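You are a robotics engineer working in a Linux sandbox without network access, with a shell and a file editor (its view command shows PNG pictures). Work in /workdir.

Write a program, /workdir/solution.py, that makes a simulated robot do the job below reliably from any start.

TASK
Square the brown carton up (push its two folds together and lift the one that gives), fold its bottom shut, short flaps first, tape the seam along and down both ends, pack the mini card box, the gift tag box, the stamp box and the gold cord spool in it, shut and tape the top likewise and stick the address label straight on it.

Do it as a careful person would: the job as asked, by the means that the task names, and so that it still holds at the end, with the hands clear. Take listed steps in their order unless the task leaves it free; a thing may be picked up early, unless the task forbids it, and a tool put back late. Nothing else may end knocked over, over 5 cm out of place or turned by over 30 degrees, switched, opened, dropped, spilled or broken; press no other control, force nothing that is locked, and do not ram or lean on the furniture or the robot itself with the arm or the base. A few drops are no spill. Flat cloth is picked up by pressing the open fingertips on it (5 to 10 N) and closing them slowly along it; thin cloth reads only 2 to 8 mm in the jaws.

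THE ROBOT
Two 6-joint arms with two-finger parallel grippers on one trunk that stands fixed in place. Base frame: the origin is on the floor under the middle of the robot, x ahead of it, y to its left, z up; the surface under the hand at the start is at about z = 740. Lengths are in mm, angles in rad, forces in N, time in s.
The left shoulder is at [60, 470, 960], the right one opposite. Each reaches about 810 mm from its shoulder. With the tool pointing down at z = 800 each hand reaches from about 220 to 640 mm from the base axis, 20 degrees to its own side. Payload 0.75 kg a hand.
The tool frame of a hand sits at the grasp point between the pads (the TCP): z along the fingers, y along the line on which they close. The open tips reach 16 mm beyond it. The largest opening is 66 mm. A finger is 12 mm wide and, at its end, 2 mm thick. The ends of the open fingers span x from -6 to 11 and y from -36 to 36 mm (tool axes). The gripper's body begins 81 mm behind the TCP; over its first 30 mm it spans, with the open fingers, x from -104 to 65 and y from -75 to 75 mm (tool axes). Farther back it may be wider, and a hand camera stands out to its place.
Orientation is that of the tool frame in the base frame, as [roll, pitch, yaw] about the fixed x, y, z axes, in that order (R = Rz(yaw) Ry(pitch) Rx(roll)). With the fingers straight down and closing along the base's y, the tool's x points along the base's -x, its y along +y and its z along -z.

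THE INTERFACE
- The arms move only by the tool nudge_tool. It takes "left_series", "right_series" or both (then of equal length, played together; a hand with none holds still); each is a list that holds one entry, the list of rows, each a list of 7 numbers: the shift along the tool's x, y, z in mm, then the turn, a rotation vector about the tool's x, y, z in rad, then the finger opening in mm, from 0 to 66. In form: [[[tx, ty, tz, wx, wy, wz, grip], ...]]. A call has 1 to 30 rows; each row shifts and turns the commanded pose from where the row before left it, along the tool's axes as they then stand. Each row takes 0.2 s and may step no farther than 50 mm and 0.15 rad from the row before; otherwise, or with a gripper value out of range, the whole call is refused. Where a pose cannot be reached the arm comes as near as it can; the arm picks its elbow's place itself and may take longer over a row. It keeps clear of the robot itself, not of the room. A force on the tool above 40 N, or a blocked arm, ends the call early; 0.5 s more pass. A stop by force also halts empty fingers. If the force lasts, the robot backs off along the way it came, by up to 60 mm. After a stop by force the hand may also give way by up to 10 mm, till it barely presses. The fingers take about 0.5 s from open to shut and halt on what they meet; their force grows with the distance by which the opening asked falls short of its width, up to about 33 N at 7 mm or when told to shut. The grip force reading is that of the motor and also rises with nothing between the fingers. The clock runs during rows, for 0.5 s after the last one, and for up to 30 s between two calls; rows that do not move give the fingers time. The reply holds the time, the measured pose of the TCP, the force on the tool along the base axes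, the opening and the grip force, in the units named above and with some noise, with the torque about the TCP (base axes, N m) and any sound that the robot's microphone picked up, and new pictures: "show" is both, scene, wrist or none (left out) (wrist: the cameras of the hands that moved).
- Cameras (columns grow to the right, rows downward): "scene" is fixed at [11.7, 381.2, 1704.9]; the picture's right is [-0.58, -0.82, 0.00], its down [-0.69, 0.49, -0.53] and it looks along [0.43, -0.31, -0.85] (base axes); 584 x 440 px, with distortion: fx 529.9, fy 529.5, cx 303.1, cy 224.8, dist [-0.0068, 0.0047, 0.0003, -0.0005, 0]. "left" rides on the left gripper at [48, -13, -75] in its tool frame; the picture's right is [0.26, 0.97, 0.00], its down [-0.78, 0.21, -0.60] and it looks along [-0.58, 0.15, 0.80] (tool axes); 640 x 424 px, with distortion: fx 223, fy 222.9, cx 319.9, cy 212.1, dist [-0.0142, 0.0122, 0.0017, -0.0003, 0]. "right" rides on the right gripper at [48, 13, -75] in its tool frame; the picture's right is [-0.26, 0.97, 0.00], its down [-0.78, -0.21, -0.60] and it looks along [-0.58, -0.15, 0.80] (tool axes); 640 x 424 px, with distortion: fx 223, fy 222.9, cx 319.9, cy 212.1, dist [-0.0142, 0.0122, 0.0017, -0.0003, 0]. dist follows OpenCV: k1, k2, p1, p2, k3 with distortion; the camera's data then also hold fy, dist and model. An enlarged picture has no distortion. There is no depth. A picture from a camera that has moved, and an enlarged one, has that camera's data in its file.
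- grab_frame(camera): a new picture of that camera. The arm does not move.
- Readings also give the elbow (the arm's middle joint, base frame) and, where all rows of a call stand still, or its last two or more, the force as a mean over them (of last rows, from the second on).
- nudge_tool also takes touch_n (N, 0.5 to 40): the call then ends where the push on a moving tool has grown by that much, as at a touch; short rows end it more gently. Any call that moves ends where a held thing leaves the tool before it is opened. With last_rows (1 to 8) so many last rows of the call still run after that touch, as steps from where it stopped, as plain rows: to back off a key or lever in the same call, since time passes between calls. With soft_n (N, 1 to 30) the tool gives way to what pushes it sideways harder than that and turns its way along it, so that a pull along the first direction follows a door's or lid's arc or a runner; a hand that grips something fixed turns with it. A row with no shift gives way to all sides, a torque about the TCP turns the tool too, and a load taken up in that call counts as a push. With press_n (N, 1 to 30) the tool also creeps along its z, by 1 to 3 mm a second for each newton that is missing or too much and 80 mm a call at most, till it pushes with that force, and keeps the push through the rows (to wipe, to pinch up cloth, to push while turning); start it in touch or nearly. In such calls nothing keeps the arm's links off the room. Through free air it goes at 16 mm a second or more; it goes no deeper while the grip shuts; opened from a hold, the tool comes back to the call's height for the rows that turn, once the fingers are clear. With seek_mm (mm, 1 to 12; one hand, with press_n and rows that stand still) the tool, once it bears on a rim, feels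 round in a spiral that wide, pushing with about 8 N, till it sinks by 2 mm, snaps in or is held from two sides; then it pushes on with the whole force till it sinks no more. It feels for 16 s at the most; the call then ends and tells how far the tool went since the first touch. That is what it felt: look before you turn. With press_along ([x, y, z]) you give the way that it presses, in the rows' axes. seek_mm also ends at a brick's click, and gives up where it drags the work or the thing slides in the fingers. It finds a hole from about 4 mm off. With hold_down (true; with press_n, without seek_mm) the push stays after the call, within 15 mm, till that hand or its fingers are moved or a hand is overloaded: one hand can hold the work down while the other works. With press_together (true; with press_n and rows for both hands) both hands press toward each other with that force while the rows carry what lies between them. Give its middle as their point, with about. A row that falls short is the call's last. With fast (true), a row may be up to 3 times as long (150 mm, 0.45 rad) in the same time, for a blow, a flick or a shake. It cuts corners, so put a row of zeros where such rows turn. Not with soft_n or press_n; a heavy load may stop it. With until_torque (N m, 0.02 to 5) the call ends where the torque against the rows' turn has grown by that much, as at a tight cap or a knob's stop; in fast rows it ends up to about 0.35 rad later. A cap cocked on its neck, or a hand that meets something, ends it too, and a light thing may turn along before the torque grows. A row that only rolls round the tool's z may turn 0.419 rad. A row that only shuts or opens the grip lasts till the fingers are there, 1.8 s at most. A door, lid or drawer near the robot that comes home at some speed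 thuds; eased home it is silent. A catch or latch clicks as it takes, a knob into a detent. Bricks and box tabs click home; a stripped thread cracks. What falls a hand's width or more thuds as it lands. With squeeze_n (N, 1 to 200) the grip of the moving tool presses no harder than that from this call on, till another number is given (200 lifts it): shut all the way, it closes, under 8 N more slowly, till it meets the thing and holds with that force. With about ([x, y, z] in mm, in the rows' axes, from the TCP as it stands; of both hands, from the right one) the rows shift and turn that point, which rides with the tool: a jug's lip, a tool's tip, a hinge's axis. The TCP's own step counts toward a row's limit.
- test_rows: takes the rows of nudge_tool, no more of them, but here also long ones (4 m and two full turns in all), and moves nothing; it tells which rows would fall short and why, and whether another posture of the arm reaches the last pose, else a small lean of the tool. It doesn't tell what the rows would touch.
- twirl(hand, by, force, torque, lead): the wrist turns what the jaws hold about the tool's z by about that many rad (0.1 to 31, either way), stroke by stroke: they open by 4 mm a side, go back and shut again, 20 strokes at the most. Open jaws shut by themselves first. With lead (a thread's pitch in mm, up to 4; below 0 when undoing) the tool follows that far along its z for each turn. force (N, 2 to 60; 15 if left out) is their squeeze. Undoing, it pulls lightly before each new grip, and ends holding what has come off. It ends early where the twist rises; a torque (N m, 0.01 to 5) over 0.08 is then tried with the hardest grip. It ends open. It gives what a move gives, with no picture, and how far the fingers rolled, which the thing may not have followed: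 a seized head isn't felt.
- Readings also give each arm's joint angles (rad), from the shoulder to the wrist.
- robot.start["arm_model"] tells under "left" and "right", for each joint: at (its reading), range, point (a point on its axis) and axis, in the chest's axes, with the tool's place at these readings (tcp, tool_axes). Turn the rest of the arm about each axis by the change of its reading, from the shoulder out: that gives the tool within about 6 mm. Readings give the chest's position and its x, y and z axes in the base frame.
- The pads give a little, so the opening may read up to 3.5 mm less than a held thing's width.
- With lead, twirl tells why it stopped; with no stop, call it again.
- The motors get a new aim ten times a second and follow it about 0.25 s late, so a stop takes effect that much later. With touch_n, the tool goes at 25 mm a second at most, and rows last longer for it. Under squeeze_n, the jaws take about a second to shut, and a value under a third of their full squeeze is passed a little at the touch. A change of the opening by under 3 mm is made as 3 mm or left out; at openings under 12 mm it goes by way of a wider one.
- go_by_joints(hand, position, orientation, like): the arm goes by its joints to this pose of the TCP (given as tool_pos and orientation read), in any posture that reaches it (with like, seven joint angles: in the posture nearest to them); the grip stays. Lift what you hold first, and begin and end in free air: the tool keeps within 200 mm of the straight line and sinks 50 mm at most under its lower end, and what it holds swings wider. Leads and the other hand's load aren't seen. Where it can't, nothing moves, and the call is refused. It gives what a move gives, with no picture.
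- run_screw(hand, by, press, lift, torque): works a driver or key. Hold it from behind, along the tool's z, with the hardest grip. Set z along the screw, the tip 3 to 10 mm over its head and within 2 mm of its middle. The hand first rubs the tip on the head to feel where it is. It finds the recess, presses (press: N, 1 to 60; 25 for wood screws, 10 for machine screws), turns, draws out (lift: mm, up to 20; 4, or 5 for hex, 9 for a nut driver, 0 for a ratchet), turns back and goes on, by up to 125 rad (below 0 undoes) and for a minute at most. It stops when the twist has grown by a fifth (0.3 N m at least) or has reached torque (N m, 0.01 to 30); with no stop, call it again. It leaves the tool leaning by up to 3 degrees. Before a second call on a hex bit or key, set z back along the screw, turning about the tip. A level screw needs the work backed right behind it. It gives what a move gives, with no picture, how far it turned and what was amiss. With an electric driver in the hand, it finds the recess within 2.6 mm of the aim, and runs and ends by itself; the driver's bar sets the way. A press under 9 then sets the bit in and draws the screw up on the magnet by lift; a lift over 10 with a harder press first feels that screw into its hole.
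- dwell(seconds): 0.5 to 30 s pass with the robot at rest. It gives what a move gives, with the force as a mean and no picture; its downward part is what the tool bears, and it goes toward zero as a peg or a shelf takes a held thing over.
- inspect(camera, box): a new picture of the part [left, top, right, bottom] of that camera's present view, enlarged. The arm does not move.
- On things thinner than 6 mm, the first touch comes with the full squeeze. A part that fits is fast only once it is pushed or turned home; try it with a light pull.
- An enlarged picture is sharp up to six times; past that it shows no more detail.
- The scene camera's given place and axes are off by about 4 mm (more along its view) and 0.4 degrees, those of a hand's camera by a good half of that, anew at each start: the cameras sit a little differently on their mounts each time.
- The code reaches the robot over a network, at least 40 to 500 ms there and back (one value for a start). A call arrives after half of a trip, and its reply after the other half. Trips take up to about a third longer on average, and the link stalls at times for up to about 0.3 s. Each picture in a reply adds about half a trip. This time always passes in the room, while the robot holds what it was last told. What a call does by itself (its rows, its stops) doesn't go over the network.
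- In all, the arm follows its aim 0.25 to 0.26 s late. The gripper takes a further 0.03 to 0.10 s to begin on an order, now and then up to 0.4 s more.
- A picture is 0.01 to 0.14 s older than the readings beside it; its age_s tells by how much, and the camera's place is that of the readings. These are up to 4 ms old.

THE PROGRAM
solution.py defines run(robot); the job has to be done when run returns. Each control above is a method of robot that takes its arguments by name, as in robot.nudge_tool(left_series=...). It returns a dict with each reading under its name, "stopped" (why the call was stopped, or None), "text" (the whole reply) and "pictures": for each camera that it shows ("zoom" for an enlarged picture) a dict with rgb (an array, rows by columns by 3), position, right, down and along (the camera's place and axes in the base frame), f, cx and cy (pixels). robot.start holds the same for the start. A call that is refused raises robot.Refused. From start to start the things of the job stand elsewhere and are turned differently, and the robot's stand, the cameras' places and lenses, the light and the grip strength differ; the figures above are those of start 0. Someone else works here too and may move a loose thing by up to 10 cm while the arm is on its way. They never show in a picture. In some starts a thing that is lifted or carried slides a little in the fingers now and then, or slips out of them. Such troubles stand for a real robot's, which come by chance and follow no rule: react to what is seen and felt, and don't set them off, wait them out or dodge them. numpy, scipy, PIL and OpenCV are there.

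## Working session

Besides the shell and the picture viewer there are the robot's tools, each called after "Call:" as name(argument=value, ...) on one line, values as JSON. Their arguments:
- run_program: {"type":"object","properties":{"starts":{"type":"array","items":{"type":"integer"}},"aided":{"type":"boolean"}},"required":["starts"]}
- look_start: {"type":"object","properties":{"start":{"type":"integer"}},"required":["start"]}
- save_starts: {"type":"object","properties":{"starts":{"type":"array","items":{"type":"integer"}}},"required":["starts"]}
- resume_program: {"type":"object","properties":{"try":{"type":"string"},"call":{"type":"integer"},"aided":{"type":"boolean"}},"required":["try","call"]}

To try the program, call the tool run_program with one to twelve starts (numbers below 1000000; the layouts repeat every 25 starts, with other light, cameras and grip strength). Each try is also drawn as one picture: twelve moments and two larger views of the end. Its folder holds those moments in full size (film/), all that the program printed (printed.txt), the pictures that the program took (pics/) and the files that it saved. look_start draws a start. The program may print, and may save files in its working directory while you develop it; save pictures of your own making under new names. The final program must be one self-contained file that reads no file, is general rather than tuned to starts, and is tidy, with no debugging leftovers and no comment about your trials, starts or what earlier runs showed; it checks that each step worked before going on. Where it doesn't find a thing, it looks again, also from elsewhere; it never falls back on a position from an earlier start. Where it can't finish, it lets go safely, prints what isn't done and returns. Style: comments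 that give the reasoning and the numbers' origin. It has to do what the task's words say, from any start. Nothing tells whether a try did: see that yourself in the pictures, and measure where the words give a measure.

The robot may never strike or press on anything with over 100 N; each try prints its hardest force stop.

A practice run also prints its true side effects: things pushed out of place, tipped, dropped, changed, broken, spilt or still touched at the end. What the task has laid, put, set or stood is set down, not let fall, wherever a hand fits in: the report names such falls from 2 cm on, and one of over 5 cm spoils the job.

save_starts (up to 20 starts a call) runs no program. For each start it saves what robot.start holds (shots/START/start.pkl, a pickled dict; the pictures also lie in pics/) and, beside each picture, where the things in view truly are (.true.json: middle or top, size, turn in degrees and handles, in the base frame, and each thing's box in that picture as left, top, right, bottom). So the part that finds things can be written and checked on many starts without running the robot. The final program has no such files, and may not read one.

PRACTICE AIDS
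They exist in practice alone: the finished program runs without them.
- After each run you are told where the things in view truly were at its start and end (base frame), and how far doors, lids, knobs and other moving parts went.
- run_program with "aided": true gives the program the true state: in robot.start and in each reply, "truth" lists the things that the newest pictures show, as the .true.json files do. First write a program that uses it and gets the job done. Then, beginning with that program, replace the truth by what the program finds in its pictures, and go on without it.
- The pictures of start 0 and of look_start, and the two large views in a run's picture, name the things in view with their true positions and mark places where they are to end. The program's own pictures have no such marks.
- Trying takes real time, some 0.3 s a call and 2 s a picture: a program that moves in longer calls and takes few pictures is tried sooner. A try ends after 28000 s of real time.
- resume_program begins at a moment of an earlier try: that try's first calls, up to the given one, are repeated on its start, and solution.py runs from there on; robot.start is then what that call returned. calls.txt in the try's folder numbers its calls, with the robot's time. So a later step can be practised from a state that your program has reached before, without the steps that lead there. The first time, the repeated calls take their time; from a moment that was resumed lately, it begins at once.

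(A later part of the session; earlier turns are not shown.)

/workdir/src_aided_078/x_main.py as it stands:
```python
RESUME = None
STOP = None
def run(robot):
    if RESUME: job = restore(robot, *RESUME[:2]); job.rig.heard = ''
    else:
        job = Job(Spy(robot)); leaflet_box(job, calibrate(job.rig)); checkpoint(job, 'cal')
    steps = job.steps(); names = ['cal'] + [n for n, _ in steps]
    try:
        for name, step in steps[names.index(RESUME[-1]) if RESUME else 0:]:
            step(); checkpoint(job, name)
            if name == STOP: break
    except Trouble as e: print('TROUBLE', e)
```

```bash
cd /workdir; sed -n 760,1079p src/h_job.py
```

```text
    def gun_aim(self, S, along, up, elevation, push_along=0.0, push_up=0.0):
        """The aim that has the roller's middle at this place of the seam frame, pushing with this force."""
        G = gun_pose(at(S, [along, 0, up]), elevation, -S[:3, 0])
        force = S[:3, :3] @ [push_along, 0, push_up]
        # Beyond 0.4 N m the handle prises the jaws apart, and the gun turns in them by 25 degrees for each N m.
        held = at(G, GUN_HELD)
        torque = G[:3, 2] @ (np.cross(G[:3, 3] - held, -force) + np.cross(at(G, GUN_MIDDLE) - held, -4.4 * Z)) / 1000
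        T = G @ turn_about(GUN_HELD, -np.sign(torque) * max(0.0, abs(torque) - 0.4) * 25 * DEG * Z) @ self.grip
        return self.rig.right.pressing(T, force, at(inv(T), G[:3, 3]))

    def tape(self):
        """Tape the seam in one strip: up the far wall, along the top toward the robot, and down the near wall.

        The tape takes only where the roller presses within 12 mm of the seam, and is then heard to rip off its roll.
        Every push shifts the gun a little in the jaws, so it is measured anew before each stretch. The roller goes round
        the edges in the air, where it cannot hook behind them.
        """
        rig, left, S = self.rig, self.rig.left, self.seam_frame()
        wall = LONG / 2 + BOARD + ROLLER

        def go(*stops, speed=40):
            self.move(right=[self.gun_aim(S, *stop) for stop in stops], speed=speed, rest=1)

        def measure(*stops, cameras=CAMERAS):
            go(*stops)
            self.see_held_gun(cameras)

        def aim(*stops):
            go(*stops, speed=70)
            rig.settle("right")

        def lay(*stops, speed=40, fresh=False):
            rig.heard = ""
            for stop in stops:
                go(stop, speed=speed)
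            if "rip" not in rig.heard or "snap" in rig.heard and not fresh:
                raise Trouble("the tape did not run off in one piece")

        self.travel(right=self.gun_aim(S, 160, 40, 102))
        measure((150, 25, 104))
        measure((145, -20, 108))
        aim((137, -36, 108))
        lay((wall, -36, 108, -4), (wall, -36, 108, -5.8), (wall, -5, 108, -5.8), fresh=True)
        measure((wall, 2, 105, -2.5), (124, 12, 102, -1.5), (118, 22, 102, -0.5), (106, 26, 100))
        aim((104, 19, 100))
        lay((104, ROLLER, 100, 0, -8), (20, ROLLER, 95, 0, -8))
        # The tape holds the flaps now, so the left hand can make way and hold the carton from the side.
        self.move(left=[left.now @ pose(-15 * Z), shifted(left.now @ pose(-30 * Z), S[:3, :3] @ [-10, 70, 30])], speed=80, rest=1)
        measure((20, 20, 90))
        left.grip = 0
        R = self.pick("left", stances(S[:3, :3] @ [0, -1, -1], 20), lambda R: [tip_pose(at(S, [30, 55, 2]), R)],
                      self.scene(without=["carton"], other=("right", None)), "hold the carton")
        hold = tip_pose(at(S, [30, 55, 2]), R)
        self.move(left=[hold @ pose(-50 * Z), shifted(hold, 10 * Z), left.pressing(hold, -14 * Z)], speed=100, rest=1)
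        aim((26, 19, 90))
        lay((26, ROLLER, 90, 0, -8), (-40, ROLLER, 80, 0, -8), (-110, ROLLER, 50, 0, -7), speed=60)
        measure((-122, ROLLER, 45, 0, -5), (-145, 10, 35), (-145, -10, 30))
        aim((-136, -25, 30))
        lay((-wall, -25, 30, 3), (-wall, -25, 30, 5.5), (-wall, -48, 30, 5.5))
        # Raising the handle brings the blade onto the tape.
        for elevation in (44, 48, 52, 56, 60, 64):
            go((-wall - (elevation - 44) / 5, -48, elevation, 5))
            if "snap" in rig.heard:
                break
        go((-170, -48, 50), (-170, 60, 60), speed=80)
        self.see_held_gun(["right"])
        self.move(left=[hold, hold @ pose(-60 * Z)], speed=60)

    def seal(self):
        self.locate("right", ["tape gun"])
        self.hold_shut()
        self.take_gun()
        self.tape()
        self.put_back()
        self.bend_wrist(False)
        self.carton = self.carton.but(taped=True)
        try:
            gaps = tape_gaps(self.see_carton(right=-70), self.carton, self.screens("carton"))
        finally:
            self.carton = self.last_seen = self.carton.but(taped=False)
        if gaps:
            raise Trouble("the tape does not cover the seam and both ends")
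        self.carton = self.carton.but(taped=True)
        self.carton = self.last_seen = self.carton if self.carton.taped[1] else self.carton.upended()

    # -- Goods --------------------------------------------------------------

    def pack(self, name):
        """Set one of the goods down in its corner of the carton."""
        self.face_robot(2.2)
        self.locate("left", [name])
        rig, arm, carton = self.rig, self.rig.left, self.carton
        size, (along, aside, height) = np.array(GOODS[name][0], float), GOODS[name][1]
        near = np.sign(carton.T[:3, 0] @ (arm.chain.shoulder - carton.T[:3, 3]))
        slot = carton.T @ pose([near * along, aside, BOARD - WALL_HALF[0] + height], rz(np.pi * (near * along < 0)))
        outward = np.sign(near * along * aside)

        def carrying(choice):
            spin, offset, lean, tilt = choice
            grip = tip_pose([offset, 0, size[2] - 15], axes(ry(-lean * DEG) @ -Z, x=X))
            take = self.places[name] @ pose(R=rz(spin * DEG)) @ grip
            # The hand's rail is nearly as wide as the carton, so the hand leans till the rail is in the middle.
            put = slot @ turn_about([0, -outward * size[1] / 2, 0], outward * tilt * DEG * X) @ grip
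            return [take, take @ pose(-60 * Z)] + [shifted(put, up * Z) for up in (190 - height, 120, 80, 40, 0)]

        spins = range(0, 360, 30) if size[0] == size[1] else (0, 180)
        options = [(abs(offset) / 25 + lean / 60 + abs(tilt - 14) / 10, (spin, offset, lean, tilt)) for spin in spins
                   for offset in ((0,) if size[0] == size[1] else (-14, 0, 14)) for lean in (0, 8, 16, 24) for tilt in (10, 14, 18, 22)]
        width = min(OPEN, size[1] + 14)
        scene = self.scene(without=[name, "tray"])
        cost, choice = choose(arm, options, carrying, scene, width, steady=False)
        if choice is None:
            raise Trouble("the left hand has no room to pack the " + name)
        NOTE("pack", name, cost, choice); WHY(arm, carrying(choice), scene, width)
        self.travel(rest=2, left=carrying(choice)[1])
        self.places[name] = self.unmoved(name, self.sights(["left"], self.corners(name), 15))
        take, _, above, *_, put = carrying(choice)
        way = [shifted(take, up * Z) for up in (0, 25, 70)]
        self.grasp(arm, name, inv(self.places[name]) @ take, way, 10)
        self.move(left=way[-1], speed=100)
        self.carry(good_balls(size))
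        self.travel(left=above)
        rig.settle("left")
        self.confirm()
        self.move(left=shifted(put, 25 * Z), speed=110, rest=1)
        rig.settle("left", tries=1)
        self.feel()
        self.move(left=put, speed=50, rest=1)
        self.forget_held()
        rig.fingers(left=width)
        self.move(left=[shifted(put, 30 * Z), above], speed=120, rest=2)
        if find(self.sights(HANDS, carton.outline()), THINGS[name], slot, carton.boxes(), 40) is None:
            print("The %s was let go inside the carton, but is not seen in its corner." % name)
        self.goods.remove(name)
        del self.places[name], self.things[name]

    # -- Label --------------------------------------------------------------

    def take_label(self):
        """Pinch the label by the end that sticks out of the feeder, and peel it off upward."""
        self.locate("right", ["label feeder"])
        rig, right, S, label = self.rig, self.rig.right, self.seam_frame(), self.places["label feeder"]
        way = [label @ pose(d) for d in ([0, 0, 0], [12, 0, 50], [15, 0, 140])]

        def taking(pitch, slant, side):
            return [pinching(F, pitch, slant, side) for F in [label @ pose([-25, -25 * np.tan(slant * DEG / 2), 0])] + way]

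        options = [((pitch / 35) ** 2 + lay / 30 + abs(abs(slant) - 45) / 40, (pitch, lay, slant, side)) for pitch in (15, 22, 30, 38, 46, 54)
                   for lay in (30, 38, 46) for slant in (-60, -45, -30, -15, 15, 30, 45, 60) for side in (1, -1)]
        cost, choice = choose(right, options, lambda c: taking(c[0], *c[2:]) + laying(S, *c[1:]), self.scene(), 8.0, steady=False)
        if choice is None:
            raise Trouble("the right hand has no room to take the label")
        NOTE("label", cost, choice)
        pitch, self.label_plan = choice[0], choice[1:]
        before, take, *lifted = taking(pitch, *choice[2:])
        right.grip = 18
        self.travel(right=before @ pose(-20 * Z))
        self.move(right=before, rest=1)
        rig.settle("right")
        self.unmoved("label feeder", self.sights(("right", "scene"), self.corners("label feeder"), 25))
        self.move(right=take, speed=30, rest=1)
        rig.fingers(right=0, squeeze=15, rows=6)
        self.held, self.grip = Held(right, "label", None, None), pinching(HERE, 0, *choice[2:])
        self.move(right=lifted, speed=50, rest=1)
        self.carry(np.array([[x, y, -x / 4, 12, 8] for x in (60, 105) for y in (-30, 30)]))

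    def dab(self, arm, poses):
        """Wiping would drag the carton along, so the fingertips press spot after spot."""
        self.move(speed=70, **{arm.name: [P for T in poses for P in (
            shifted(T, 7 * Z), arm.pressing(T, -6 * Z), arm.pressing(T, -8 * Z), shifted(T, 7 * Z))]})

    def label_error(self):
        """The shift and turn along the table that make up for how the label is seen to hang in the hand."""
        right = self.rig.right
        F, droop = right.aim @ inv(self.grip) @ pose(PINCH), DROOP * np.cos(self.label_plan[0] * DEG)

        def hanging(x):
            return hanging_label(F @ moved(HERE, x), droop + x[6] * DEG)

        edges, wanted = hanging(np.zeros(7))
        sights = self.sights(("left", "scene"), box_corners(edges), 25)
        x, _, share = fit(sights, lambda x: hanging(x)[0], [6, 6, 2, 2, 2, 5, 6], [], 10.0)
        NOTE("held label", share, np.round(x, 1))
        if share < FOUND:
            self.forget_held()
            raise Trouble("the label is not in the hand")
        end = hanging(x)[1]
        return pose(wanted[:3, 3], rz(heading(wanted[:3, 1]) - heading(end[:3, 1]))) @ pose(-end[:3, 3])

    def lay_label(self):
        """Lay the label on, free end first; the left hand presses that end down while the right one lets go."""
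        rig, left, right, S = self.rig, self.rig.left, self.rig.right, self.seam_frame()
        L, poses = label_place(S, self.label_plan[1]), laying(S, *self.label_plan)
        self.look_from(left=self.vantage("left", at(L, [57, 0, 50]), 120, 50, 330))
        self.travel(right=shifted(poses[0], 20 * Z))
        self.move(right=poses[0], speed=50, rest=2)
        rig.settle("right")
        self.confirm()
        error = self.label_error()
        over, *down = [error @ T for T in poses]
        self.move(right=[over] + down, speed=25, rest=1)
        spots = [(104, 0), (104, 24), (104, -24), (80, 0)]
        self.label_laid = True
        self.forget_held()
        R = self.pick("left", stances(-Z, 40), lambda R: dabbing(L, R, spots), self.scene(without=["carton"], other=("right", None)), "press the label")
        *first, hold = dabbing(L, R, spots)
        left.grip = 0
        self.travel(left=shifted(first[0], 40 * Z))
        self.dab(left, first)
        self.move(left=[shifted(hold, 7 * Z), left.pressing(hold, -7 * Z)], speed=70, rest=1)
        rig.fingers(right=8)
        self.move(right=[shifted(down[-1], L[:3, :3] @ d) for d in ([-25, 0, 2], [-45, 0, 15])], speed=30, rest=1)
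        self.move(right=right.aim @ pose(-40 * Z), left=shifted(hold, 60 * Z))

    def see_label(self):
        """The label's frame on the carton."""
        sights, S = self.see_carton(), self.seam_frame()
        L = find(sights, THINGS["label"], label_place(S, 1), [], 80)
        if L is None:
            raise Trouble("the label is not on the carton")
        NOTE("label at", at(inv(S) @ L, LABEL[0] / 2 * X), wrap(2 * heading((inv(S) @ L)[:3, 0])) / 2 / DEG)
        return pose([*L[:2, 3], S[2, 3]], rz(heading(L[:3, 0])))

    def press_label(self):
        """Press the label on in four rows of spots, two at a time."""
        L, spots = self.see_label(), [(x, 0) for x in np.linspace(107, 7, 8)]
        options = [(cost, R) for cost, R in stances(-Z, 40, closing=L[:3, 1]) if abs(R[2, 1]) < 0.02]
        (_, R), arm = min(((choose(arm, options, lambda R: dabbing(L, R, spots[::7]), self.scene(without=["carton"]), 56.0), arm)
                           for arm in self.rig.arms.values()), key=lambda plan: plan[0][0])
        if R is None:
            raise Trouble("the hands have no room to press the label on")
        arm.grip = 18
        self.travel(**{arm.name: shifted(dabbing(L, R, spots)[0], 30 * Z)})
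        self.dab(arm, dabbing(L, R, spots))
        self.rig.fingers(**{arm.name: 56})
        self.dab(arm, dabbing(L, R, spots[::-1]))
        self.move(**{arm.name: shifted(arm.aim, 40 * Z)})
        askew = wrap(2 * (heading(self.see_label()[:3, 0]) - heading(self.carton.T[:3, 0]))) / 2
        print("The carton is packed, taped and labelled; the label is %.0f degrees off the seam." % abs(askew / DEG))
        self.done = True

    # -- The whole job ------------------------------------------------------

    def back_off(self):
        """Take the load off the hands, let go of the carton and draw back from it."""
        rig, scene = self.rig, self.scene()
        if self.held and self.held.way and self.held.arm.width < EMPTY:
            self.forget_held()
        for arm in rig.arms.values():
            if not (self.held and self.held.arm is arm):
                arm.grip = min(OPEN, arm.width + 14)
        rig.move(speed=60, rest=3, **{h: arm.now for h, arm in rig.arms.items()})
        for h, arm in reversed(rig.arms.items()):
            T, away, up = arm.aim, -70 * arm.aim[:3, 2], 40 * Z
            if arm.load:
                away, up = 25 * unit(((T @ inv(self.grip))[:3, 3] - self.carton.T[:3, 3]) * [1, 1, 0]), 90 * Z
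            elif scene.distance(T[:3, 3]) > 90:
                continue
            share = next((s for s in (1, 0.7, 0.4) if strain(arm, arm.solve(shifted(T, s * (away + up)))) < 50), 0.2)
            rig.move(speed=80, **{h: [shifted(T, share * away), shifted(T, share * (away + up))]})

    def recover(self):
        """After trouble: get clear, see how the carton stands now, and put back what a hand still holds."""
        self.back_off()
        if self.carton:
            self.seek_carton()
            if self.held and self.held.way:
                self.put_back()
            self.bend_wrist(False)
            self.see_carton()

    def next_step(self):
        """What the carton, as last seen, needs next: a method and its arguments."""
        if self.last_seen is None:
            return self.survey,
        carton = self.carton
        folds, upright, (shut, bottom_shut) = carton.folds[0] / DEG, carton.T[2, 2], carton.taped
        if shut:
            return self.press_label if self.label_laid else self.lay_label if self.held else self.take_label,
        if upright < -0.7 and bottom_shut:
            return self.roll,
        if upright < 0.7:
            return self.stand_up if bottom_shut or carton.skew > 78 * DEG else self.square_up,
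        if folds[[1, 3]].min() > 35:
            return self.seal,
        # Long flaps wedge fast on short ones that stand 5 degrees above level; the one over the goods is held down instead.
        short = [(h, wanted > 45) for h, wanted in (("right", 86), ("left", 45 if bottom_shut else 86)) if folds[self.facing(0)[h]] < wanted]
        if not short or folds[[1, 3]].max() > 35:
            return self.crease_long,
        if folds[[1, 3]].max() > -12:
            return self.flare,
        if bottom_shut and self.goods:
            return self.pack, self.goods[0]
        return self.fold_short, *short[0]

    def undone(self):
        taped = self.last_seen.taped if self.last_seen else (False, False)
        parts = [("square the carton up", self.last_seen and abs(self.last_seen.skew / DEG - 90) < 12), ("fold and tape the bottom", taped[1]),
                 *(("pack the " + name, name not in self.goods) for name in GOODS), ("shut and tape the top", taped[0]), ("stick the label on", self.done)]
        return [what for what, done in parts if not done]

    def work(self):
        """Every step ends with a look, and the next is chosen by what was seen, so a step that failed is taken again."""
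        tries, troubles = Counter(), 0
        while not self.done and troubles < TRIES:
            try:
                if troubles:
                    self.recover()
                troubles = 0
                step = self.next_step()
                stage = step, self.last_seen and self.last_seen.taped
                tries[stage] += 1
                if tries[stage] > TRIES:
                    break
                step[0](*step[1:])
            except Trouble as trouble:
                print("Trouble: %s." % trouble)
                troubles += 1
        if not self.done:
            print("Not done: %s." % ", ".join(self.undone()))
```

```bash
cd /workdir; cat src/x_dev.py src/x_truth.py src/x_exp.py src/x_main.py; cat lg.sh lq.sh; ls
```

```text
import re, pickle, os, sys, json, traceback, time as _time
np.set_printoptions(linewidth=200, suppress=True, precision=2)
_dbg = []
def DEBUG(d): _dbg.append(d)
class Spy:
    """Counts calls and keeps the newest truth."""
    def __init__(self, robot, n=0):
        self._r, self.n, self.start, self.Refused, self.truth, self.log = robot, n, robot.start, robot.Refused, {}, []
        self.since = {}; self._take(robot.start)
    def _take(self, r):
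        self.last = r
        if 'time_s' in r: self.t = r['time_s']
        if r.get('pictures'):
            self.fresh = {t['name']: t for t in r.get('truth') or []}
            self.truth.update(self.fresh); self.since.update(self.fresh)
        else: self.since = {}
    def __getattr__(self, name):
        f = getattr(self._r, name)
        def g(**kw):
            r = f(**kw); self.n += 1; self._take(r)
            extra = [l for l in r['text'].split('\n') if not re.fullmatch(r'stops so far: \d+, the hardest at \d+ N', l) and not l.startswith(('left_', 'right_', 'time_s', 'chest', 'left joints', 'right joints'))]
            if name == 'nudge_tool' and extra: print('   [call %d] %s' % (self.n, ' | '.join(extra)[:300]))
            return r
        return g
def dump(obj):
    if isinstance(obj, (Rig, Arm, Chain, View)) or type(obj).__name__ in ('Job', 'Carton', 'Gun'):
        return ('#obj', type(obj).__name__, {k: dump(v) for k, v in obj.__dict__.items() if k not in ('robot', 'left', 'right') and not callable(v)})
    if type(obj).__name__ == 'Held': return ('#held', obj.arm.name) + tuple(obj[1:])
    if isinstance(obj, dict): return {k: dump(v) for k, v in obj.items()}
    if isinstance(obj, (list, tuple)): return type(obj)(dump(v) for v in obj)
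    return obj
def undump(d):
    if isinstance(d, tuple) and len(d) == 3 and isinstance(d[0], str) and d[0] == '#obj':
        o = object.__new__(globals()[d[1]]); o.__dict__.update(undump(d[2]))
        if d[1] == 'Job' and getattr(o, 'held', None): o.held = Held(o.rig.arms[o.held[1]], *o.held[2:])
        if d[1] == 'Carton': o.__dict__.setdefault('taped', (False, bool(o.folds[1, 1] > 1)))
        if d[1] == 'Rig': o.left, o.right = o.arms['left'], o.arms['right']
        return o
    if isinstance(d, dict): return {k: undump(v) for k, v in d.items()}
    if isinstance(d, (list, tuple)): return type(d)(undump(v) for v in d)
    return d

def checkpoint(job, name):
    """Save the state so that a later run can resume here."""
    n = job.rig.robot.n
    pickle.dump(dump(dict(job=job, n=n, truth=job.rig.robot.truth)), open('ck_%s.pkl' % name, 'wb'))
    print('== checkpoint %s at call %d, t=%.1f' % (name, n, job.rig.robot.t))
def restore(robot, run, name):
    d = undump(pickle.load(open('/workdir/runs/%s/%s.pkl' % (run, ('ck_%03d' if os.path.exists('/workdir/runs/%s/ck_%03d.pkl' % (run, name)) else 'see_%03d') % name), 'rb'))); d.setdefault('n', name)
    job = d['job']; job.rig.robot = Spy(robot, d['n']); job.rig.robot.truth = d['truth'] | job.rig.robot.truth
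    for h, a in job.rig.arms.items():
        was = a.read_q; a.read(robot.start)
        if np.abs(was - a.read_q).max() > 0.01: print('!! resume mismatch', h, was, a.read_q)
    return job
def keep(name, obj): pickle.dump(dump(obj), open(name + '.pkl', 'wb'))
def tell(rig, label='', look=True):
    """Print the carton's true state."""
    if look: rig.look('scene')
    T = rig.robot.fresh; s = label + ' [%d]' % rig.robot.n
    if 'brown carton' in T: c = T['brown carton']; s += ' C %s yaw %s tilt %s' % (c['centre'], c['yaw'], c['tilt'])
    if 'brown carton inside' in T: s += ' in %s' % T['brown carton inside']['top']
    for n, t in sorted(T.items()):
        if 'now' in t and abs(t['now']) > 0.5 and n not in ('brown carton back wall',): s += ' %s=%d' % (''.join(w[0] if w not in ('back',) else 'K' for w in n.split()[2:]), t['now'])
    for h, a in rig.arms.items(): s += ' |%s d%s F%s w%.0f' % (h[0], np.round(a.now[:3, 3] - a.aim[:3, 3]), np.round(a.force), a.width)
    print(s)
def gun_truth(rig):
    t = rig.robot.fresh.get('red tape gun'); return t and {k: t[k] for k in ('centre', 'yaw', 'tilt', 'handles') if k in t}

import builtins
def print(*a, **k):
    if os.path.basename(sys.argv[0]).startswith('robot_link') or 'robot_link' in str(sys.modules.get('__main__')):
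        with open('log.txt', 'a') as f: builtins.print(*a, **k, file=f)
        if not str(a[0] if a else '').startswith(('Trouble', 'Not done', 'The ')): return
    builtins.print(*a, **k)

WALLS = ('right', 'back', 'left', 'front')
def sym(c, k):
    """the 4 relabelings of a carton (each is its own inverse)"""
    if k & 1: c = c.upended()
    if k & 2: c = Carton(c.T @ pose(R=rz(np.pi)), c.skew, c.folds[:, [2, 3, 0, 1]], c.taped)
    return c
def true_carton(guess, T):
    def res(x, c0):
        c = Carton(c0.T @ pose(x[:3], rot(x[3:6] / 100)), c0.skew + x[6] / 100, c0.folds); r = [x * 0.003]
        for i, w in enumerate(WALLS):
            t = T.get('brown carton' if i == 3 else 'brown carton %s wall' % w)
            if t: r.append(c.wall(i)[:3, 3] - t['centre'])
            if t and 'axis' in t: r.append(30 * np.cross(c.T[:3, 2], t['axis']))
            if t and i in (0, 2): r.append([2 * (c.skew / DEG - t['now'])])
            if t and i == 1: r.append([2 * (180 - c.skew / DEG - t['now'])])
            for e, n in enumerate(('bottom', 'top')):
                t = T.get('brown carton %s %s flap' % (w, n))
                if t: r += [c.flap(i, end=e)[:3, 3] - t['pivot'], 0.5 * (at(c.flap(i, t['now'] * DEG, e), [0, 0, 40]) - t['centre'])]
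        return np.concatenate(r)
    fits = [(least_squares(res, np.zeros(7), args=(sym(guess, k),), method='lm' if len(res(np.zeros(7), guess)) > 7 else 'trf'), k) for k in range(4)]
    f, k = min(fits, key=lambda f: f[0].cost + 1e-3 * (f[0].x ** 2).sum()); c0 = sym(guess, k); x = f.x
    c = Carton(c0.T @ pose(x[:3], rot(x[3:6] / 100)), c0.skew + x[6] / 100, c0.folds, c0.taped); seen = np.zeros((2, 4))
    for i, w in enumerate(WALLS):
        for e, n in enumerate(('bottom', 'top')):
            t = T.get('brown carton %s %s flap' % (w, n))
            if t: c.folds[e, i] = t['now'] * DEG; seen[e, i] = 1
    return sym(c, k), sym(Carton(c.T, c.skew, seen), k).folds, f.cost
def cstr(c, seen=np.ones((2, 4))):
    f = lambda e: ','.join('%d' % round(a / DEG) if s else '?' for a, s in zip(c.folds[e], seen[e]))
    return 'K%s hd %.0f up%s skew %.0f F0[%s] F1[%s]' % (np.round(c.T[:3, 3]), heading(c.T[:3, 0]) / DEG, np.round(c.T[2, :3] / DEG), c.skew / DEG, f(0), f(1))
def TELL(job, label, guess=None, look=True):
    rig = job.rig
    if look: rig.look('scene')
    c, seen, cost = true_carton(guess or job.carton, rig.robot.fresh)
    s = '%s [%d] %s' % (label, rig.robot.n, cstr(c, seen)) + (' cost %.0f' % cost if cost > 12 else '')
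    for h, a in rig.arms.items(): s += ' |%s d%s w%.0f' % (h[0], np.round(a.now[:3, 3] - a.aim[:3, 3]), a.width)
    print(re.sub(r'\.(?=[ \]])', '', re.sub(r' +', ' ', s)).replace('[ ', '[').replace('-0 ', '0 ').replace('-0]', '0]'))
    return c
def NOTE(*a):
    def f(v):
        if isinstance(v, np.ndarray) and v.shape == (3, 3): return 'z%s y%s' % (np.round(v[:, 2], 2), np.round(v[:, 1], 2))
        if isinstance(v, tuple): return '(' + ','.join(f(u) for u in v) + ')'
        return '%.2f' % v if isinstance(v, float) else str(v)
    print('  ', *map(f, a))
def WHY(arm, poses, scenes, width=0.0):
    Q = []
    for T in poses: Q.append(arm.solve(T))
    M, r, w = arm_balls(arm, Q, width); out = []
    for k, (m, q) in enumerate(zip(M, Q)):
        sc = scenes if isinstance(scenes, Obstacles) else scenes[k]
        s = r + w - sc.distance(m); i = s.argmax()
        if s[i] > 1 or strain(arm, q) > 0.3: out.append('#%d short %.0f ball%s at%s strain %.1f%s' % (k, s[i], np.round(at(inv(poses[k]), m[i])).astype(int), np.round(m[i]).astype(int), strain(arm, q), np.round(q / DEG).astype(int)))
    for o in out[:4]: print('      ', re.sub(' +', ' ', o))
def squeeze(s): return re.sub(r'\.(?=[ \]])', '', re.sub(' +', ' ', s)).replace('[ ', '[').replace('-0 ', '0 ').replace('-0]', '0]')
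TRUE = {'tape gun': 'red tape gun', 'label feeder': 'address label', 'label': 'address label', 'tray': 'goods tray'}
def true_frame(n, T):
    t = T.get(TRUE.get(n, n))
    if t: return pose([*t['centre'][:2], TABLE + THINGS[n].height], rz(t['yaw'] * DEG)) @ (pose([139, -50, 0]) if 'gun' in n else pose(R=rz(np.pi / 2)) @ pose(-57 * X) if 'label' in n else HERE)
def instrument():
    def wrap_(name, after=None, before=None):
        f = getattr(Job, name)
        def g(job, *a, **k):
            if before: before(job, *a)
            r = f(job, *a, **k)
            if after: after(job, r, *a)
            return r
        g.__name__ = name; setattr(Job, name, g)
    def record(job, S, *a):
        R = job.rig.robot; R.fresh = dict(R.since); fr = sys._getframe(2); kind = fr.f_code.co_name
        keep('see_%03d' % R.n, dict(kind=kind, views=[x.view for x in S], truth=R.fresh, job=job))
    def carton(job, r, *a):
        R = job.rig.robot; c = job.carton; out = 'carton [%d] %s' % (R.n, cstr(c).split(' F1')[0])
        if R.fresh:
            t, seen, cost = true_carton(c, R.fresh); e = np.linalg.norm(c.outline() - t.outline(), axis=1).max()
            out += ' err %.0f' % e + (' TRUE ' + cstr(t, seen) if e > 11 else '')
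        print(squeeze(out))
    def located(job, r, hand, names, *a):
        out = 'located [%d]' % job.rig.robot.n
        for n in names:
            F, G = job.places[n], true_frame(n, job.rig.robot.fresh); out += ' %s %s %.0f' % (n[:5], np.round(F[:2, 3]), heading(F[:3, 0]) / DEG)
            if G is not None: out += ' e%s' % np.round(F[:3, 3] - G[:3, 3])
        print(squeeze(out))
    def gun(job, r, *a):
        G = inv(job.seam_frame()) @ job.rig.right.now @ inv(job.grip); out = '   roller [%d] %s axis %s w%.0f' % (job.rig.robot.n, np.round(G[:3, 3]), np.round(G[:3, 2] / DEG), job.rig.right.width)
        g = job.rig.robot.fresh.get('red tape gun')
        if g: out += ' err %s' % np.round(at(G, [[-139, 50, -1], [-233, 33, -1]]) - at(inv(job.seam_frame()), [g['centre'], g['handles'][0]])).ravel()
        print(squeeze(out))
    def step(job, r, *a):
        R = job.rig.robot; keep('ck_%03d' % R.n, dict(job=job, n=R.n, truth=R.truth)); print('== %d %s %s' % (R.n, r[0].__name__, ' '.join(map(str, r[1:]))))
        if STOP and (r[0].__name__, job.carton and job.carton.taped[1]) == STOP: raise Stop
    wrap_('sights', record); wrap_('see_carton', carton); wrap_('seek_carton', carton); wrap_('hold_shut', carton); wrap_('locate', located); wrap_('see_held_gun', gun); wrap_('next_step', step)
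class Stop(Exception): pass
def tip(p,z,x=None,y=None): return tip_pose(p,axes(z,x=x,y=y))
def gunpose(p,eps,t=-X):
    a=np.cross(Z,t); return pose(p,axes(a,x=-(np.cos(eps*DEG)*t+np.sin(eps*DEG)*Z)))
def gerr(job):
    rig=job.rig; g=gun_truth(rig); G=rig.right.now@inv(job.grip)
    if g:
        c,h=at(inv(G),g['centre']),at(inv(G),g['handles'][0]); d=c-h
        print('      gun err',np.round(c-[-142,48.5,-1]),'swivel %.1f pry %.1f'%(np.arctan2(d[2],d[0])/DEG,np.arctan2(d[1],d[0])/DEG-10.25),'roller',np.round(G[:3,3]))
def gfix(job,look=False,take=True):
    rig=job.rig
    if look: rig.look('scene')
    g=gun_truth(rig)
    if not g: print('no gun'); return
    H=rig.right.now; P=at(inv(H),[g['centre'],g['handles'][0]]); P0=np.array([[-142,48.5,-1],[-236,33,-1]]); g0=gun_grip(0)
    def f(x):
        G=inv(g0)@pose(x[:3])@turn_about(GUN_HELD,[0,x[3]/100,x[4]/100]); return G
    x=least_squares(lambda x:np.r_[(at(f(x),P0)-P).ravel(),x[:3]*.1],np.zeros(5)).x
    job.grip=inv(f(x)) if take else job.grip; c=job.carton; far=c.T[:3,0]*np.sign(c.T[0,0]); F=pose(c.T[:3,3],axes(Z,x=far)); G=inv(F)@H@f(x)
    print('      gun t%.0f'%rig.robot.t,np.round(x[:3]),'swivel %.1f pry %.1f'%(-x[3]/100/DEG,x[4]/100/DEG),'roller',np.round(G[:3,3]),'axis',np.round(G[:3,2]/DEG),'elev %.0f'%(np.arctan2(-G[2,0],G[0,0])/DEG),'F',rig.right.force)

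def tracer(job, when, snap, step=3):
    """split plays into pieces and call snap() after each while when() holds"""
    rig = job.rig; play = rig.play
    def spy(joints, **o):
        if not when(): return play(joints, **o)
        n = len(next(iter(joints.values())))
        for k in range(0, n, step):
            if not play({h: q[k:k + step] for h, q in joints.items()}, **o): return False
            snap()
        return True
    rig.play = spy
def sheet(ims, cols, size=(320, 240), name='a'):
    ims = [cv2.resize(i, size, interpolation=cv2.INTER_AREA)[..., ::-1] for i in ims]; ims += [ims[0] * 0] * (-len(ims) % cols)
    cv2.imwrite('/workdir/v/%s.png' % name, np.vstack([np.hstack(ims[i:i + cols]) for i in range(0, len(ims), cols)]))
RESUME = None
STOP = None
def run(robot):
    instrument()
    job = restore(robot, *RESUME) if RESUME else Job(Spy(robot))
    try: job.work()
    except Stop: pass
for d in runs/$1*; do echo "#### $d"; grep -v 'pick look\|  plan ' $d/log.txt | cut -c1-${2:-150} | sed 's/== checkpoint/==/; s/  */ /g'; done
for d in runs/$1*; do echo "#### $d"; grep -v 'pick \|  plan \|heard\|^  *#\|^==\|slide\|swing\|floor\|^20 \| short ' $d/log.txt | awk '/^carton/ && $NF<22 {next} {print}' | sed 's/  */ /g; s/F1\[[^]]*\]//; s/up\[[^]]*\]//' | cut -c1-${2:-130}; done
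b.sh
build.py
calfit.py
calmod.py
design.py
dry.py
dry.sh
dv.py
ed.py
fake.py
index.pkl
lg.sh
lq.sh
ls_see.py
mont.py
off.py
p1.py
p2.py
p3.py
p4.py
p5.py
p6.py
p7.py
p8.py
p9.py
pics
pl.py
runs
sagfit.py
sagfit2.py
sh1.py
shots
solution.py
src
src_056
src_aided_078
start0
sv.py
t1.py
t2.py
t3.py
t4.py
t5.py
tails.py
v
```

```bash
cd /workdir; ls runs/080_start45 | head -30; head -60 runs/080_start45/log.txt | cut -c1-220; echo; sed -n 45,80p runs/080_start45/calls.txt | cut -c1-200
```

```text
calls.txt
ck_000.pkl
ck_051.pkl
ck_084.pkl
ck_105.pkl
ck_126.pkl
ck_147.pkl
ck_180.pkl
film
film.png
log.txt
pics
printed.txt
see_033.pkl
see_037.pkl
see_041.pkl
see_046.pkl
see_051.pkl
see_054.pkl
see_063.pkl
see_066.pkl
see_079.pkl
see_084.pkl
see_087.pkl
see_100.pkl
see_105.pkl
see_108.pkl
see_121.pkl
see_126.pkl
see_129.pkl
== 0 survey 
   pick look left 0.13 (165,62,0)
located [33] tray [418 278] 92 e[3 -4 -3]
   pick look right 0.11 (-165,62,0)
located [37] tape [541 -384] -14 e[1 1 1] label [288 -510] -8 e[-2 -1 1]
   pick look left 0.03 (165,62,0)
located [41] mini [504 284] 94 e[-1 -1 0] gift [414 276] 89 e[-2 -1 0] stamp [324 320] 96 e[-2 -2 0] gold [328 224] 92 e[-1 -3 0]
   pick look left 0.06 (125,55,0)
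   pick look right 0.06 (-125,55,0)
   seek 0.83
carton [46] K[429 -51 749] hd -90 up[0 57 0] skew 2 F0[0,0,0,0] err 5
   pick look left 0.05 (112,46,0)
   pick look right 0.06 (-112,46,0)
   fit 517.31 0.75
carton [51] K[429 -50 749] hd -90 up[0 57 0] skew 2 F0[0,0,0,0] err 5
== 51 square_up 
   room [429.  30.] -90.16 13.58 -> [500.  38.] -98.00 1.66 2.40
   slide 0.36 (left,z[ 0.  0. -1.] y[0. 1. 0.]) (right,z[ 0.  0. -1.] y[0. 1. 0.])
   unmoved carton 0.72 [-1. -1.  1.] 0.18
   pick look left 0.12 (112,46,0)
   pick look right 0.12 (-112,46,0)
   fit 497.56 0.74
carton [63] K[491 -39 748] hd -97 up[0 57 0] skew 2 F0[0,0,0,0] err 5
   square 0.74 z[ 0.7  -0.09 -0.71] y[ 0.7  -0.09  0.71] (-105,7,-10,1)
   unmoved carton 0.87 [-0. -1.  0.] 0.26
   floor 1.81 2.44
   down [  22.68 -123.96    2.62]
   [call 72] stopped in row 6 (right hand): the force on the tool passed its limit at 42 N (the readings are from after the stop); the commanded pose is now the measured one
stopped: stopped in row 6 (right hand): the force on the tool passed its limit at 42 N (the readings are from after the stop); the commanded pose is now the measured one
Trouble: an arm met something that it should not have.
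   seek 0.84
carton [79] K[502 -44 749] hd -99 up[0 57 0] skew 2 F0[0,0,0,0] err 5
   pick look left 0.12 (112,46,0)
   pick look right 0.05 (-112,46,0)
   fit 492.49 0.74
carton [84] K[502 -44 749] hd -99 up[0 57 0] skew 3 F0[0,0,0,0] err 5
== 84 square_up 
   room [515.  35.] -99.25 1.29 -> [515.  35.] -99.25 1.29 2.04
   square 0.75 z[ 0.7  -0.11 -0.71] y[ 0.7  -0.11  0.71] (-105,7,-10,1)
   unmoved carton 0.87 [ 0. -0.  0.] 0.20
   floor 23.37 29.32
   down [  25.75 -126.2     5.66]
   [call 93] stopped in row 6 (right hand): the force on the tool passed its limit at 46 N (the readings are from after the stop); the commanded pose is now the measured one
stopped: stopped in row 6 (right hand): the force on the tool passed its limit at 46 N (the readings are from after the stop); the commanded pose is now the measured one
Trouble: an arm met something that it should not have.
   seek 0.86
carton [100] K[502 -44 749] hd -99 up[0 57 0] skew 2 F0[0,0,0,0] err 5
   pick look left 0.11 (112,46,0)
   pick look right 0.05 (-112,46,0)
   fit 512.71 0.76
carton [105] K[503 -44 749] hd -99 up[0 57 0] skew 3 F0[0,0,0,0] err 5
== 105 square_up 
   room [516.  35.] -99.26 1.31 -> [516.  35.] -99.26 1.31 2.05
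   square 0.75 z[ 0.7  -0.11 -0.71] y[ 0.7  -0.11  0.71] (-105,7,-10,1)
   unmoved carton 0.88 [ 0. -0. -0.] 0.23
   floor 17.92 22.19
   down [  27.73 -128.56   -1.22]
   [call 114] stopped in row 7 (right hand): the force on the tool passed its limit at 43 N (the readings are from after the stop); the commanded pose is now the measured one
stopped: stopped in row 7 (right hand): the force on the tool passed its limit at 43 N (the readings are from after the stop); the commanded pose is now the measured one
Trouble: an arm met something that it should not have.

45 72.5 s grab_frame
46 72.9 s inspect
47 83.1 s nudge_tool
48 84.3 s nudge_tool
49 84.4 s inspect
50 84.6 s inspect
51 84.9 s inspect
52 91.2 s nudge_tool
53 91.3 s inspect
54 91.6 s grab_frame
55 93.9 s nudge_tool
56 95.3 s nudge_tool
57 97.9 s nudge_tool
58 99.3 s nudge_tool
59 102.5 s nudge_tool
60 104.5 s nudge_tool
61 104.6 s inspect
62 104.9 s inspect
63 105.2 s inspect
64 109.5 s nudge_tool
65 109.6 s inspect
66 109.9 s inspect
67 112.6 s nudge_tool
68 114.4 s nudge_tool
69 116.6 s nudge_tool
70 118.2 s nudge_tool
71 120.4 s nudge_tool
72 122.1 s nudge_tool
73 122.8 s go_by_joints
74 124.6 s nudge_tool
75 126.8 s nudge_tool
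76 129.0 s nudge_tool
77 129.1 s grab_frame
78 129.4 s grab_frame
79 129.7 s inspect
80 137.4 s nudge_tool
```

```bash
cd /workdir; grep -n "def square_up" -A45 src_aided_078/h_job.py; grep -n "^def lifting" -A14 src_aided_078/h_job.py; grep -n "def floor" -A5 src_aided_078/*.py
```

```text
199:    def square_up(self):
200-        """Push the right fold toward the left one and up. The left hand holds the lower layer, which else lifts along."""
201-        rig, C = self.rig, self.carton.floor()
202-        way = C[:3, :3]
203-        cost, R, choice = self.plan_square(C)
204-        if choice is None:
205-            raise Trouble("the hands have no room to open the carton")
206-        NOTE("square", cost, R, choice)
207-        arc = lifting(C, choice, pressed=True)
208-        outside = shifted(arc[0], way @ [22, 0, 8])
209-        rig.left.grip, rig.right.grip = 0, OPEN
210-        self.travel(rest=1, left=pinning(C, R, -150, 55), right=shifted(outside, 70 * Z))
211-        self.confirm()
212-        self.move(left=pinning(C, R, -142, 12), right=outside, speed=80)
213-        # The lowest flap juts out 4 mm from under the others. The tip feels for the table, then slides in over that ledge.
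214-        self.move(left=pinning(C, R, -142, -6), speed=25, rest=2)
215-        floor = at(rig.left.now, TIP * Z)[2] - TABLE
216-        self.move(left=[pinning(C, R, -142, floor + 4.5), pinning(C, R, -136, floor + 4.5)], speed=20, rest=2)
217-        error = at(rig.left.now, TIP * Z)[2] - TABLE - floor - 4.5
218-        NOTE("floor", floor, error)
219-        self.move(left=pinning(C, R, -123, floor + 4.5 - error), speed=20, rest=1)
220-        self.move(left=rig.left.pressing(pinning(C, R, -123, floor + BOARD), -13 * Z), speed=20, rest=1)
221-        NOTE("down", at(inv(C), at(rig.left.now, TIP * Z)) - floor * Z)
222-        self.move(right=[shifted(outside, -9 * Z), arc[0]], speed=25, rest=1)
223-        self.move(right=arc[1:3], speed=40, rest=1)
224-        TELL(self, "20", lying_carton(C, 20 * DEG))
225-        self.move(right=arc[3:], speed=80, rest=20)
226-        TELL(self, "138", lying_carton(C, 138 * DEG))
227-        self.move(right=arc[-2:4:-1], speed=100)
228-        self.carton = lying_carton(C, 90 * DEG)
229-        here = rig.left.now
230-        self.move(left=shifted(here, way @ [0, -2, 6]), right=arc[5] @ pose(-30 * Z), speed=60, rest=2)
231-        self.move(left=[shifted(here, way @ d) for d in ([0, -22, 12], [0, -40, 60])], speed=60)
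232-        self.see_carton()
233-
234-    # -- Turning the carton -------------------------------------------------
235-
236-    def facing(self, pair, *cartons):
237-        """Which of the two walls of a pair each hand works on: the one that looks toward its shoulder."""
238-        toward = sum(c.wall(pair)[:3, 0] @ Y for c in cartons or [self.carton])
239-        return {"left": pair + 2 * (toward < 0), "right": pair + 2 * (toward >= 0)}
240-
241-    def roll(self):
242-        """Lay the carton that stands with its shut end up on its far side, so that the open end looks toward the robot.
243-
244-        Only the pads have friction, so each open hand straddles an edge and presses one pad's end on a wall, near the
25:def lifting(C, choice, pressed=False):
26-    """Tool poses that take the lower finger of the open hand under the right fold, and on through the sweep."""
27-    place, steep, bearing, side = choice
28-    poses = []
29-    for skew, r, elevation in SWEEP:
30-        elevation = (elevation + steep * max(0, 1 - skew / 50)) * DEG
31-        z = C[:3, :3] @ (np.cos(elevation) * level(np.pi - bearing * DEG) - np.sin(elevation) * Z)
32-        r = r if pressed else max(r, 166 - skew / 8)
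33-        point = [LONG / 2, place, -1 if pressed else 3] + ry(-skew * DEG) @ [r, 0, -BOARD * np.sin(skew * DEG)]
34-        poses.append(tip_pose(at(C, point), axes(z, y=side * Z)) @ pose([0, side * OPEN / 2, 0]))
35-    return poses
36-
37-
38-class Job:
39-    def __init__(self, robot):
src_aided_078/f_things.py:72:    def floor(self):
src_aided_078/f_things.py-73-        """Frame on the table under the wall that the carton lies on: x along it, y toward the top flaps."""
src_aided_078/f_things.py-74-        return pose([*self.wall(3)[:2, 3], TABLE], rz(heading(self.T[:3, 0])))
src_aided_078/f_things.py-75-
src_aided_078/f_things.py-76-    def on_table(self, clear=0.0):
src_aided_078/f_things.py-77-        return self.but(T=shifted(self.T, (TABLE + clear - self.outline()[:, 2].min()) * Z))
```

```bash
cd /workdir; cat pl.py | head -60; cat sv.py; cat ed.py; cat off.py | head -40; cat runs/080_start28/log.txt | cut -c1-200 | head -60
```

```text
exec(open('/workdir/off.py').read())
import time
cv2.setNumThreads(1)
def rec(a):
    p=a.split(':'); return load(glob.glob('runs/%s/see_%03d.pkl'%(p[0].replace('_','_start'),int(p[1])))[0])
def index():
    f='/workdir/index.pkl'; I=pickle.load(open(f,'rb')) if os.path.exists(f) else {}
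    for p in sorted(glob.glob('runs/*/see_*.pkl')):
        k=p.split('/')[1].replace('start','')+':'+str(int(p.split('_')[-1][:-4]))
        if k not in I: I[k]=pickle.load(open(p,'rb'))['kind']
    pickle.dump(I,open(f,'wb')); return I
def sights(d): return [Sight(v,d['job'].rig.arms.values()) for v in d['views']]
def others(d,without=()): return [b for n,bs in d['job'].things.items() if n not in ('table','stand','tray')+tuple(without) for b in bs]
def draw(S,solids,oth=(),truth=None,step=5):
    ims=[]
    for s in S:
        im=s.view.rgb.copy(); im[s.depth<1e3]//=2; im[s.depth<1e3,2]+=60
        for so,c in ((truth,(0,255,0)),(solids,(255,0,255))):
            if so: o=Outline(s,so,so+list(oth),step); dots(im,s.view.project(o.P[s.shows(o.P)]),c,0.9)
        ims.append(im)
    return ims
def pmap(f,ks):
    import multiprocessing as mp
    with mp.Pool(2) as p: return p.map(f,ks,1)
# sv.py cols scale run:NNN[:viewidx] ... -> v/a.png
exec(open('/workdir/off.py').read())
ims=[]
for a in sys.argv[3:]:
    p=a.split(':'); d=load(glob.glob('runs/%s/see_%03d.pkl'%(p[0].replace('_','_start'),int(p[1])))[0])
    ims+=[v.rgb for k,v in enumerate(d['views']) if len(p)<3 or str(k) in p[2]]
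save('a',ims,int(sys.argv[1]),float(sys.argv[2]))
# tiny editing helper: exec(open('ed.py').read()); op('src/x.py'); rep(a,b); swap(a,b,new); wr()
def op(p):
    global s,_p
    _p=p; s=open('/workdir/'+p).read()
def wr(): open('/workdir/'+_p,'w').write(s)
def rep(a,b,n=1):
    global s
    assert s.count(a)>=1,a
    s=s.replace(a,b) if n==0 else s.replace(a,b,n)
def swap(a,b,new):
    global s
    i=s.index(a); j=s.index(b,i) if b else len(s); s=s[:i]+new+s[j:]
# offline access to the library
import os
for _p in sorted(os.listdir('/workdir/src')):
    if _p.endswith('.py') and (_p[0]<'x' or _p in('x_dev.py','x_truth.py','x_exp.py')): exec(compile(open('/workdir/src/'+_p).read(),'/workdir/src/'+_p,'exec'))
def load(p): return undump(pickle.load(open(p,'rb')))
def save(name,ims,cols=3,scale=1):
    H=max(i.shape[0] for i in ims); W=max(i.shape[1] for i in ims)
    ims=[cv2.copyMakeBorder(i,0,H-i.shape[0],0,W-i.shape[1],0) for i in ims]
    while len(ims)%cols: ims.append(np.zeros((H,W,3),np.uint8))
    m=np.vstack([np.hstack(ims[i:i+cols]) for i in range(0,len(ims),cols)])
    if scale!=1: m=cv2.resize(m,None,fx=scale,fy=scale,interpolation=cv2.INTER_AREA if scale<1 else cv2.INTER_CUBIC)
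    cv2.imwrite('/workdir/v/'+name+'.png',m[:,:,::-1])
def dots(im,uv,c=(0,255,255),r=1):
    for u in np.reshape(uv,(-1,2)):
        if abs(u).max()<3e3: cv2.circle(im,(int(u[0]*16),int(u[1]*16)),int(r*16),c,-1,cv2.LINE_AA,4)
import glob
if 'Job' not in globals():
    class Job: pass
def pic(path,rig,name):
    from dv import loadpic
    p=loadpic(path)
    if name=='scene': return View(p,rig.scene_pose,name)
    a=rig.arms[name]; q=a.chain.inverse(camera_pose(p)@inv(a.camera),flip=False)
    return View(p,a.chain.forward(q+a.offset)@a.camera@a.mount,name)
def rect(v,T,xr,yr,st=0.5,grid=20):
    """view drawn on the x-y plane of T, with a grid"""
    u,w=np.meshgrid(np.arange(xr[0],xr[1],st),np.arange(yr[1],yr[0],-st)); im=sample(v.rgb,v.project(at(T,np.stack([u,w,0*u],-1)))).copy()
    ov=im.copy()
    for x in range(int(np.ceil(xr[0]/grid))*grid,xr[1],grid):
        c=int((x-xr[0])/st); ov[:,c]=(0,255,255); cv2.putText(im,str(x),(c+1,10),0,0.33,(255,255,255),1)
    for y in range(int(np.ceil((yr[0]+1)/grid))*grid,yr[1]+1,grid):
        c=int((yr[1]-y)/st); ov[c]=(0,255,255); cv2.putText(im,str(y),(1,c-1),0,0.33,(255,255,255),1)
    return cv2.addWeighted(im,0.75,ov,0.25,0)
== 0 survey 
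   pick look left 0.10 (165,62,0)
located [33] tray [522 336] 81 e[6 -8 1]
   pick look right 0.15 (-165,62,0)
located [37] tape [658 -320] 10 e[-4 -10 3] label [389 -461] -6 e[-10 -5 2]
   pick look left 0.02 (165,62,0)
located [41] mini [610 322] 83 e[5 -10 2] gift [520 331] 78 e[5 -8 2] stamp [440 392] 85 e[5 -7 2] gold [425 297] 81 e[4 -8 2]
   pick look left 0.04 (125,55,0)
   pick look right 0.06 (-125,55,0)
   seek 0.68
carton [46] K[482 -10 750] hd -99 up[0 57 0] skew 2 F0[0,0,0,0] err 10
   pick look left 0.06 (112,46,0)
   pick look right 0.05 (-112,46,0)
   fit 362.80 0.55
carton [51] K[481 -11 752] hd -99 up[0 57 0] skew 2 F0[0,0,0,0] err 13 TRUE K[482 -2 747] hd -98 up[0 57 0] skew 2 F0[0,0,0,0] F1[0,?,?,?]
== 51 square_up 
   room [494.  68.] -98.98 0.93 -> [494.  68.] -98.98 0.93 1.54
   square 0.62 z[ 0.7  -0.11 -0.71] y[-0.7   0.11 -0.71] (-105,0,-10,1)
   unmoved carton 0.76 [-1.  1. -0.] 0.25
   floor 3.92 1.56
   down [  22.72 -123.93    3.94]
   [call 61] stopped in row 5 (right hand): the force on the tool passed its limit at 42 N (the readings are from after the stop); the commanded pose is now the measured one
stopped: stopped in row 5 (right hand): the force on the tool passed its limit at 42 N (the readings are from after the stop); the commanded pose is now the measured one
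Trouble: an arm met something that it should not have.
   seek 0.72
carton [68] K[488 -18 753] hd -102 up[0 57 0] skew 2 F0[0,0,0,0] err 15 TRUE K[490 -10 747] hd -101 up[0 57 0] skew 2 F0[0,0,-1,0] F1[0,?,?,?]
   pick look left 0.15 (112,46,0)
   pick look right 0.06 (-112,46,0)
   fit 344.46 0.54
carton [74] K[489 -18 753] hd -102 up[0 57 0] skew 2 F0[0,0,0,0] err 14 TRUE K[490 -10 747] hd -101 up[0 57 0] skew 2 F0[0,0,-1,0] F1[0,?,?,?]
== 74 square_up 
   room [505.  60.] -101.75 4.65 -> [485.  68.] -82.00 0.96 1.82
   slide 0.31 (left,z[ 0.  0. -1.] y[0. 1. 0.]) (right,z[ 0.  0. -1.] y[0. 1. 0.])
   unmoved carton 0.43 [-0.  1. -1.] 0.13
   pick look left 0.11 (112,46,0)
   pick look right 0.13 (-112,46,0)
   fit 382.21 0.55
carton [86] K[520 -27 750] hd -98 up[0 57 0] skew 2 F0[0,0,0,0] err 12 TRUE K[522 -19 746] hd -97 up[0 57 0] skew 2 F0[0,0,-1,0] F1[0,0,?,?]
   square 0.60 z[ 0.7  -0.1  -0.71] y[ 0.7  -0.1   0.71] (-105,0,-10,1)
   unmoved carton 0.73 [-1.  1.  1.] 0.53
   floor 23.89 30.41
   down [  26.5  -125.69    5.86]
   [call 95] stopped in row 7 (right hand): the force on the tool passed its limit at 44 N (the readings are from after the stop); the commanded pose is now the measured one
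stopped: stopped in row 7 (right hand): the force on the tool passed its limit at 44 N (the readings are from after the stop); the commanded pose is now the measured one
Trouble: an arm met something that it should not have.
   seek 0.70
carton [102] K[519 -27 753] hd -98 up[0 57 -1] skew 2 F0[0,0,0,0] err 14 TRUE K[522 -19 747] hd -97 up[0 57 0] skew 2 F0[0,0,-1,0] F1[0,?,?,?]
   pick look left 0.12 (112,46,0)
   pick look right 0.05 (-112,46,0)
   fit 367.27 0.57
carton [107] K[520 -28 753] hd -98 up[0 57 -1] skew 2 F0[0,0,0,0] err 15 TRUE K[522 -19 746] hd -97 up[0 57 0] skew 2 F0[0,0,-1,0] F1[0,0,?,?]
== 107 square_up 
   room [532.  51.] -98.19 8.31 -> [485.  75.] -82.00 1.05 1.74
   slide 0.33 (left,z[ 0.  0. -1.] y[0. 1. 0.]) (right,z[ 0.  0. -1.] y[0. 1. 0.])
   unmoved carton 0.43 [-1.  1. -1.] 0.25
   pick look left 0.11 (112,46,0)
   pick look right 0.13 (-112,46,0)
   fit 384.73 0.57
carton [119] K[511 -11 750] hd -89 up[0 57 0] skew 2 F0[0,0,0,0] err 13 TRUE K[512 -3 747] hd -88 up[0 57 0] skew 2 F0[0,0,0,0] F1[0,?,?,?]
   square 0.56 z[ 0.71  0.01 -0.71] y[0.71 0.01 0.71] (-105,0,-10,1)
```

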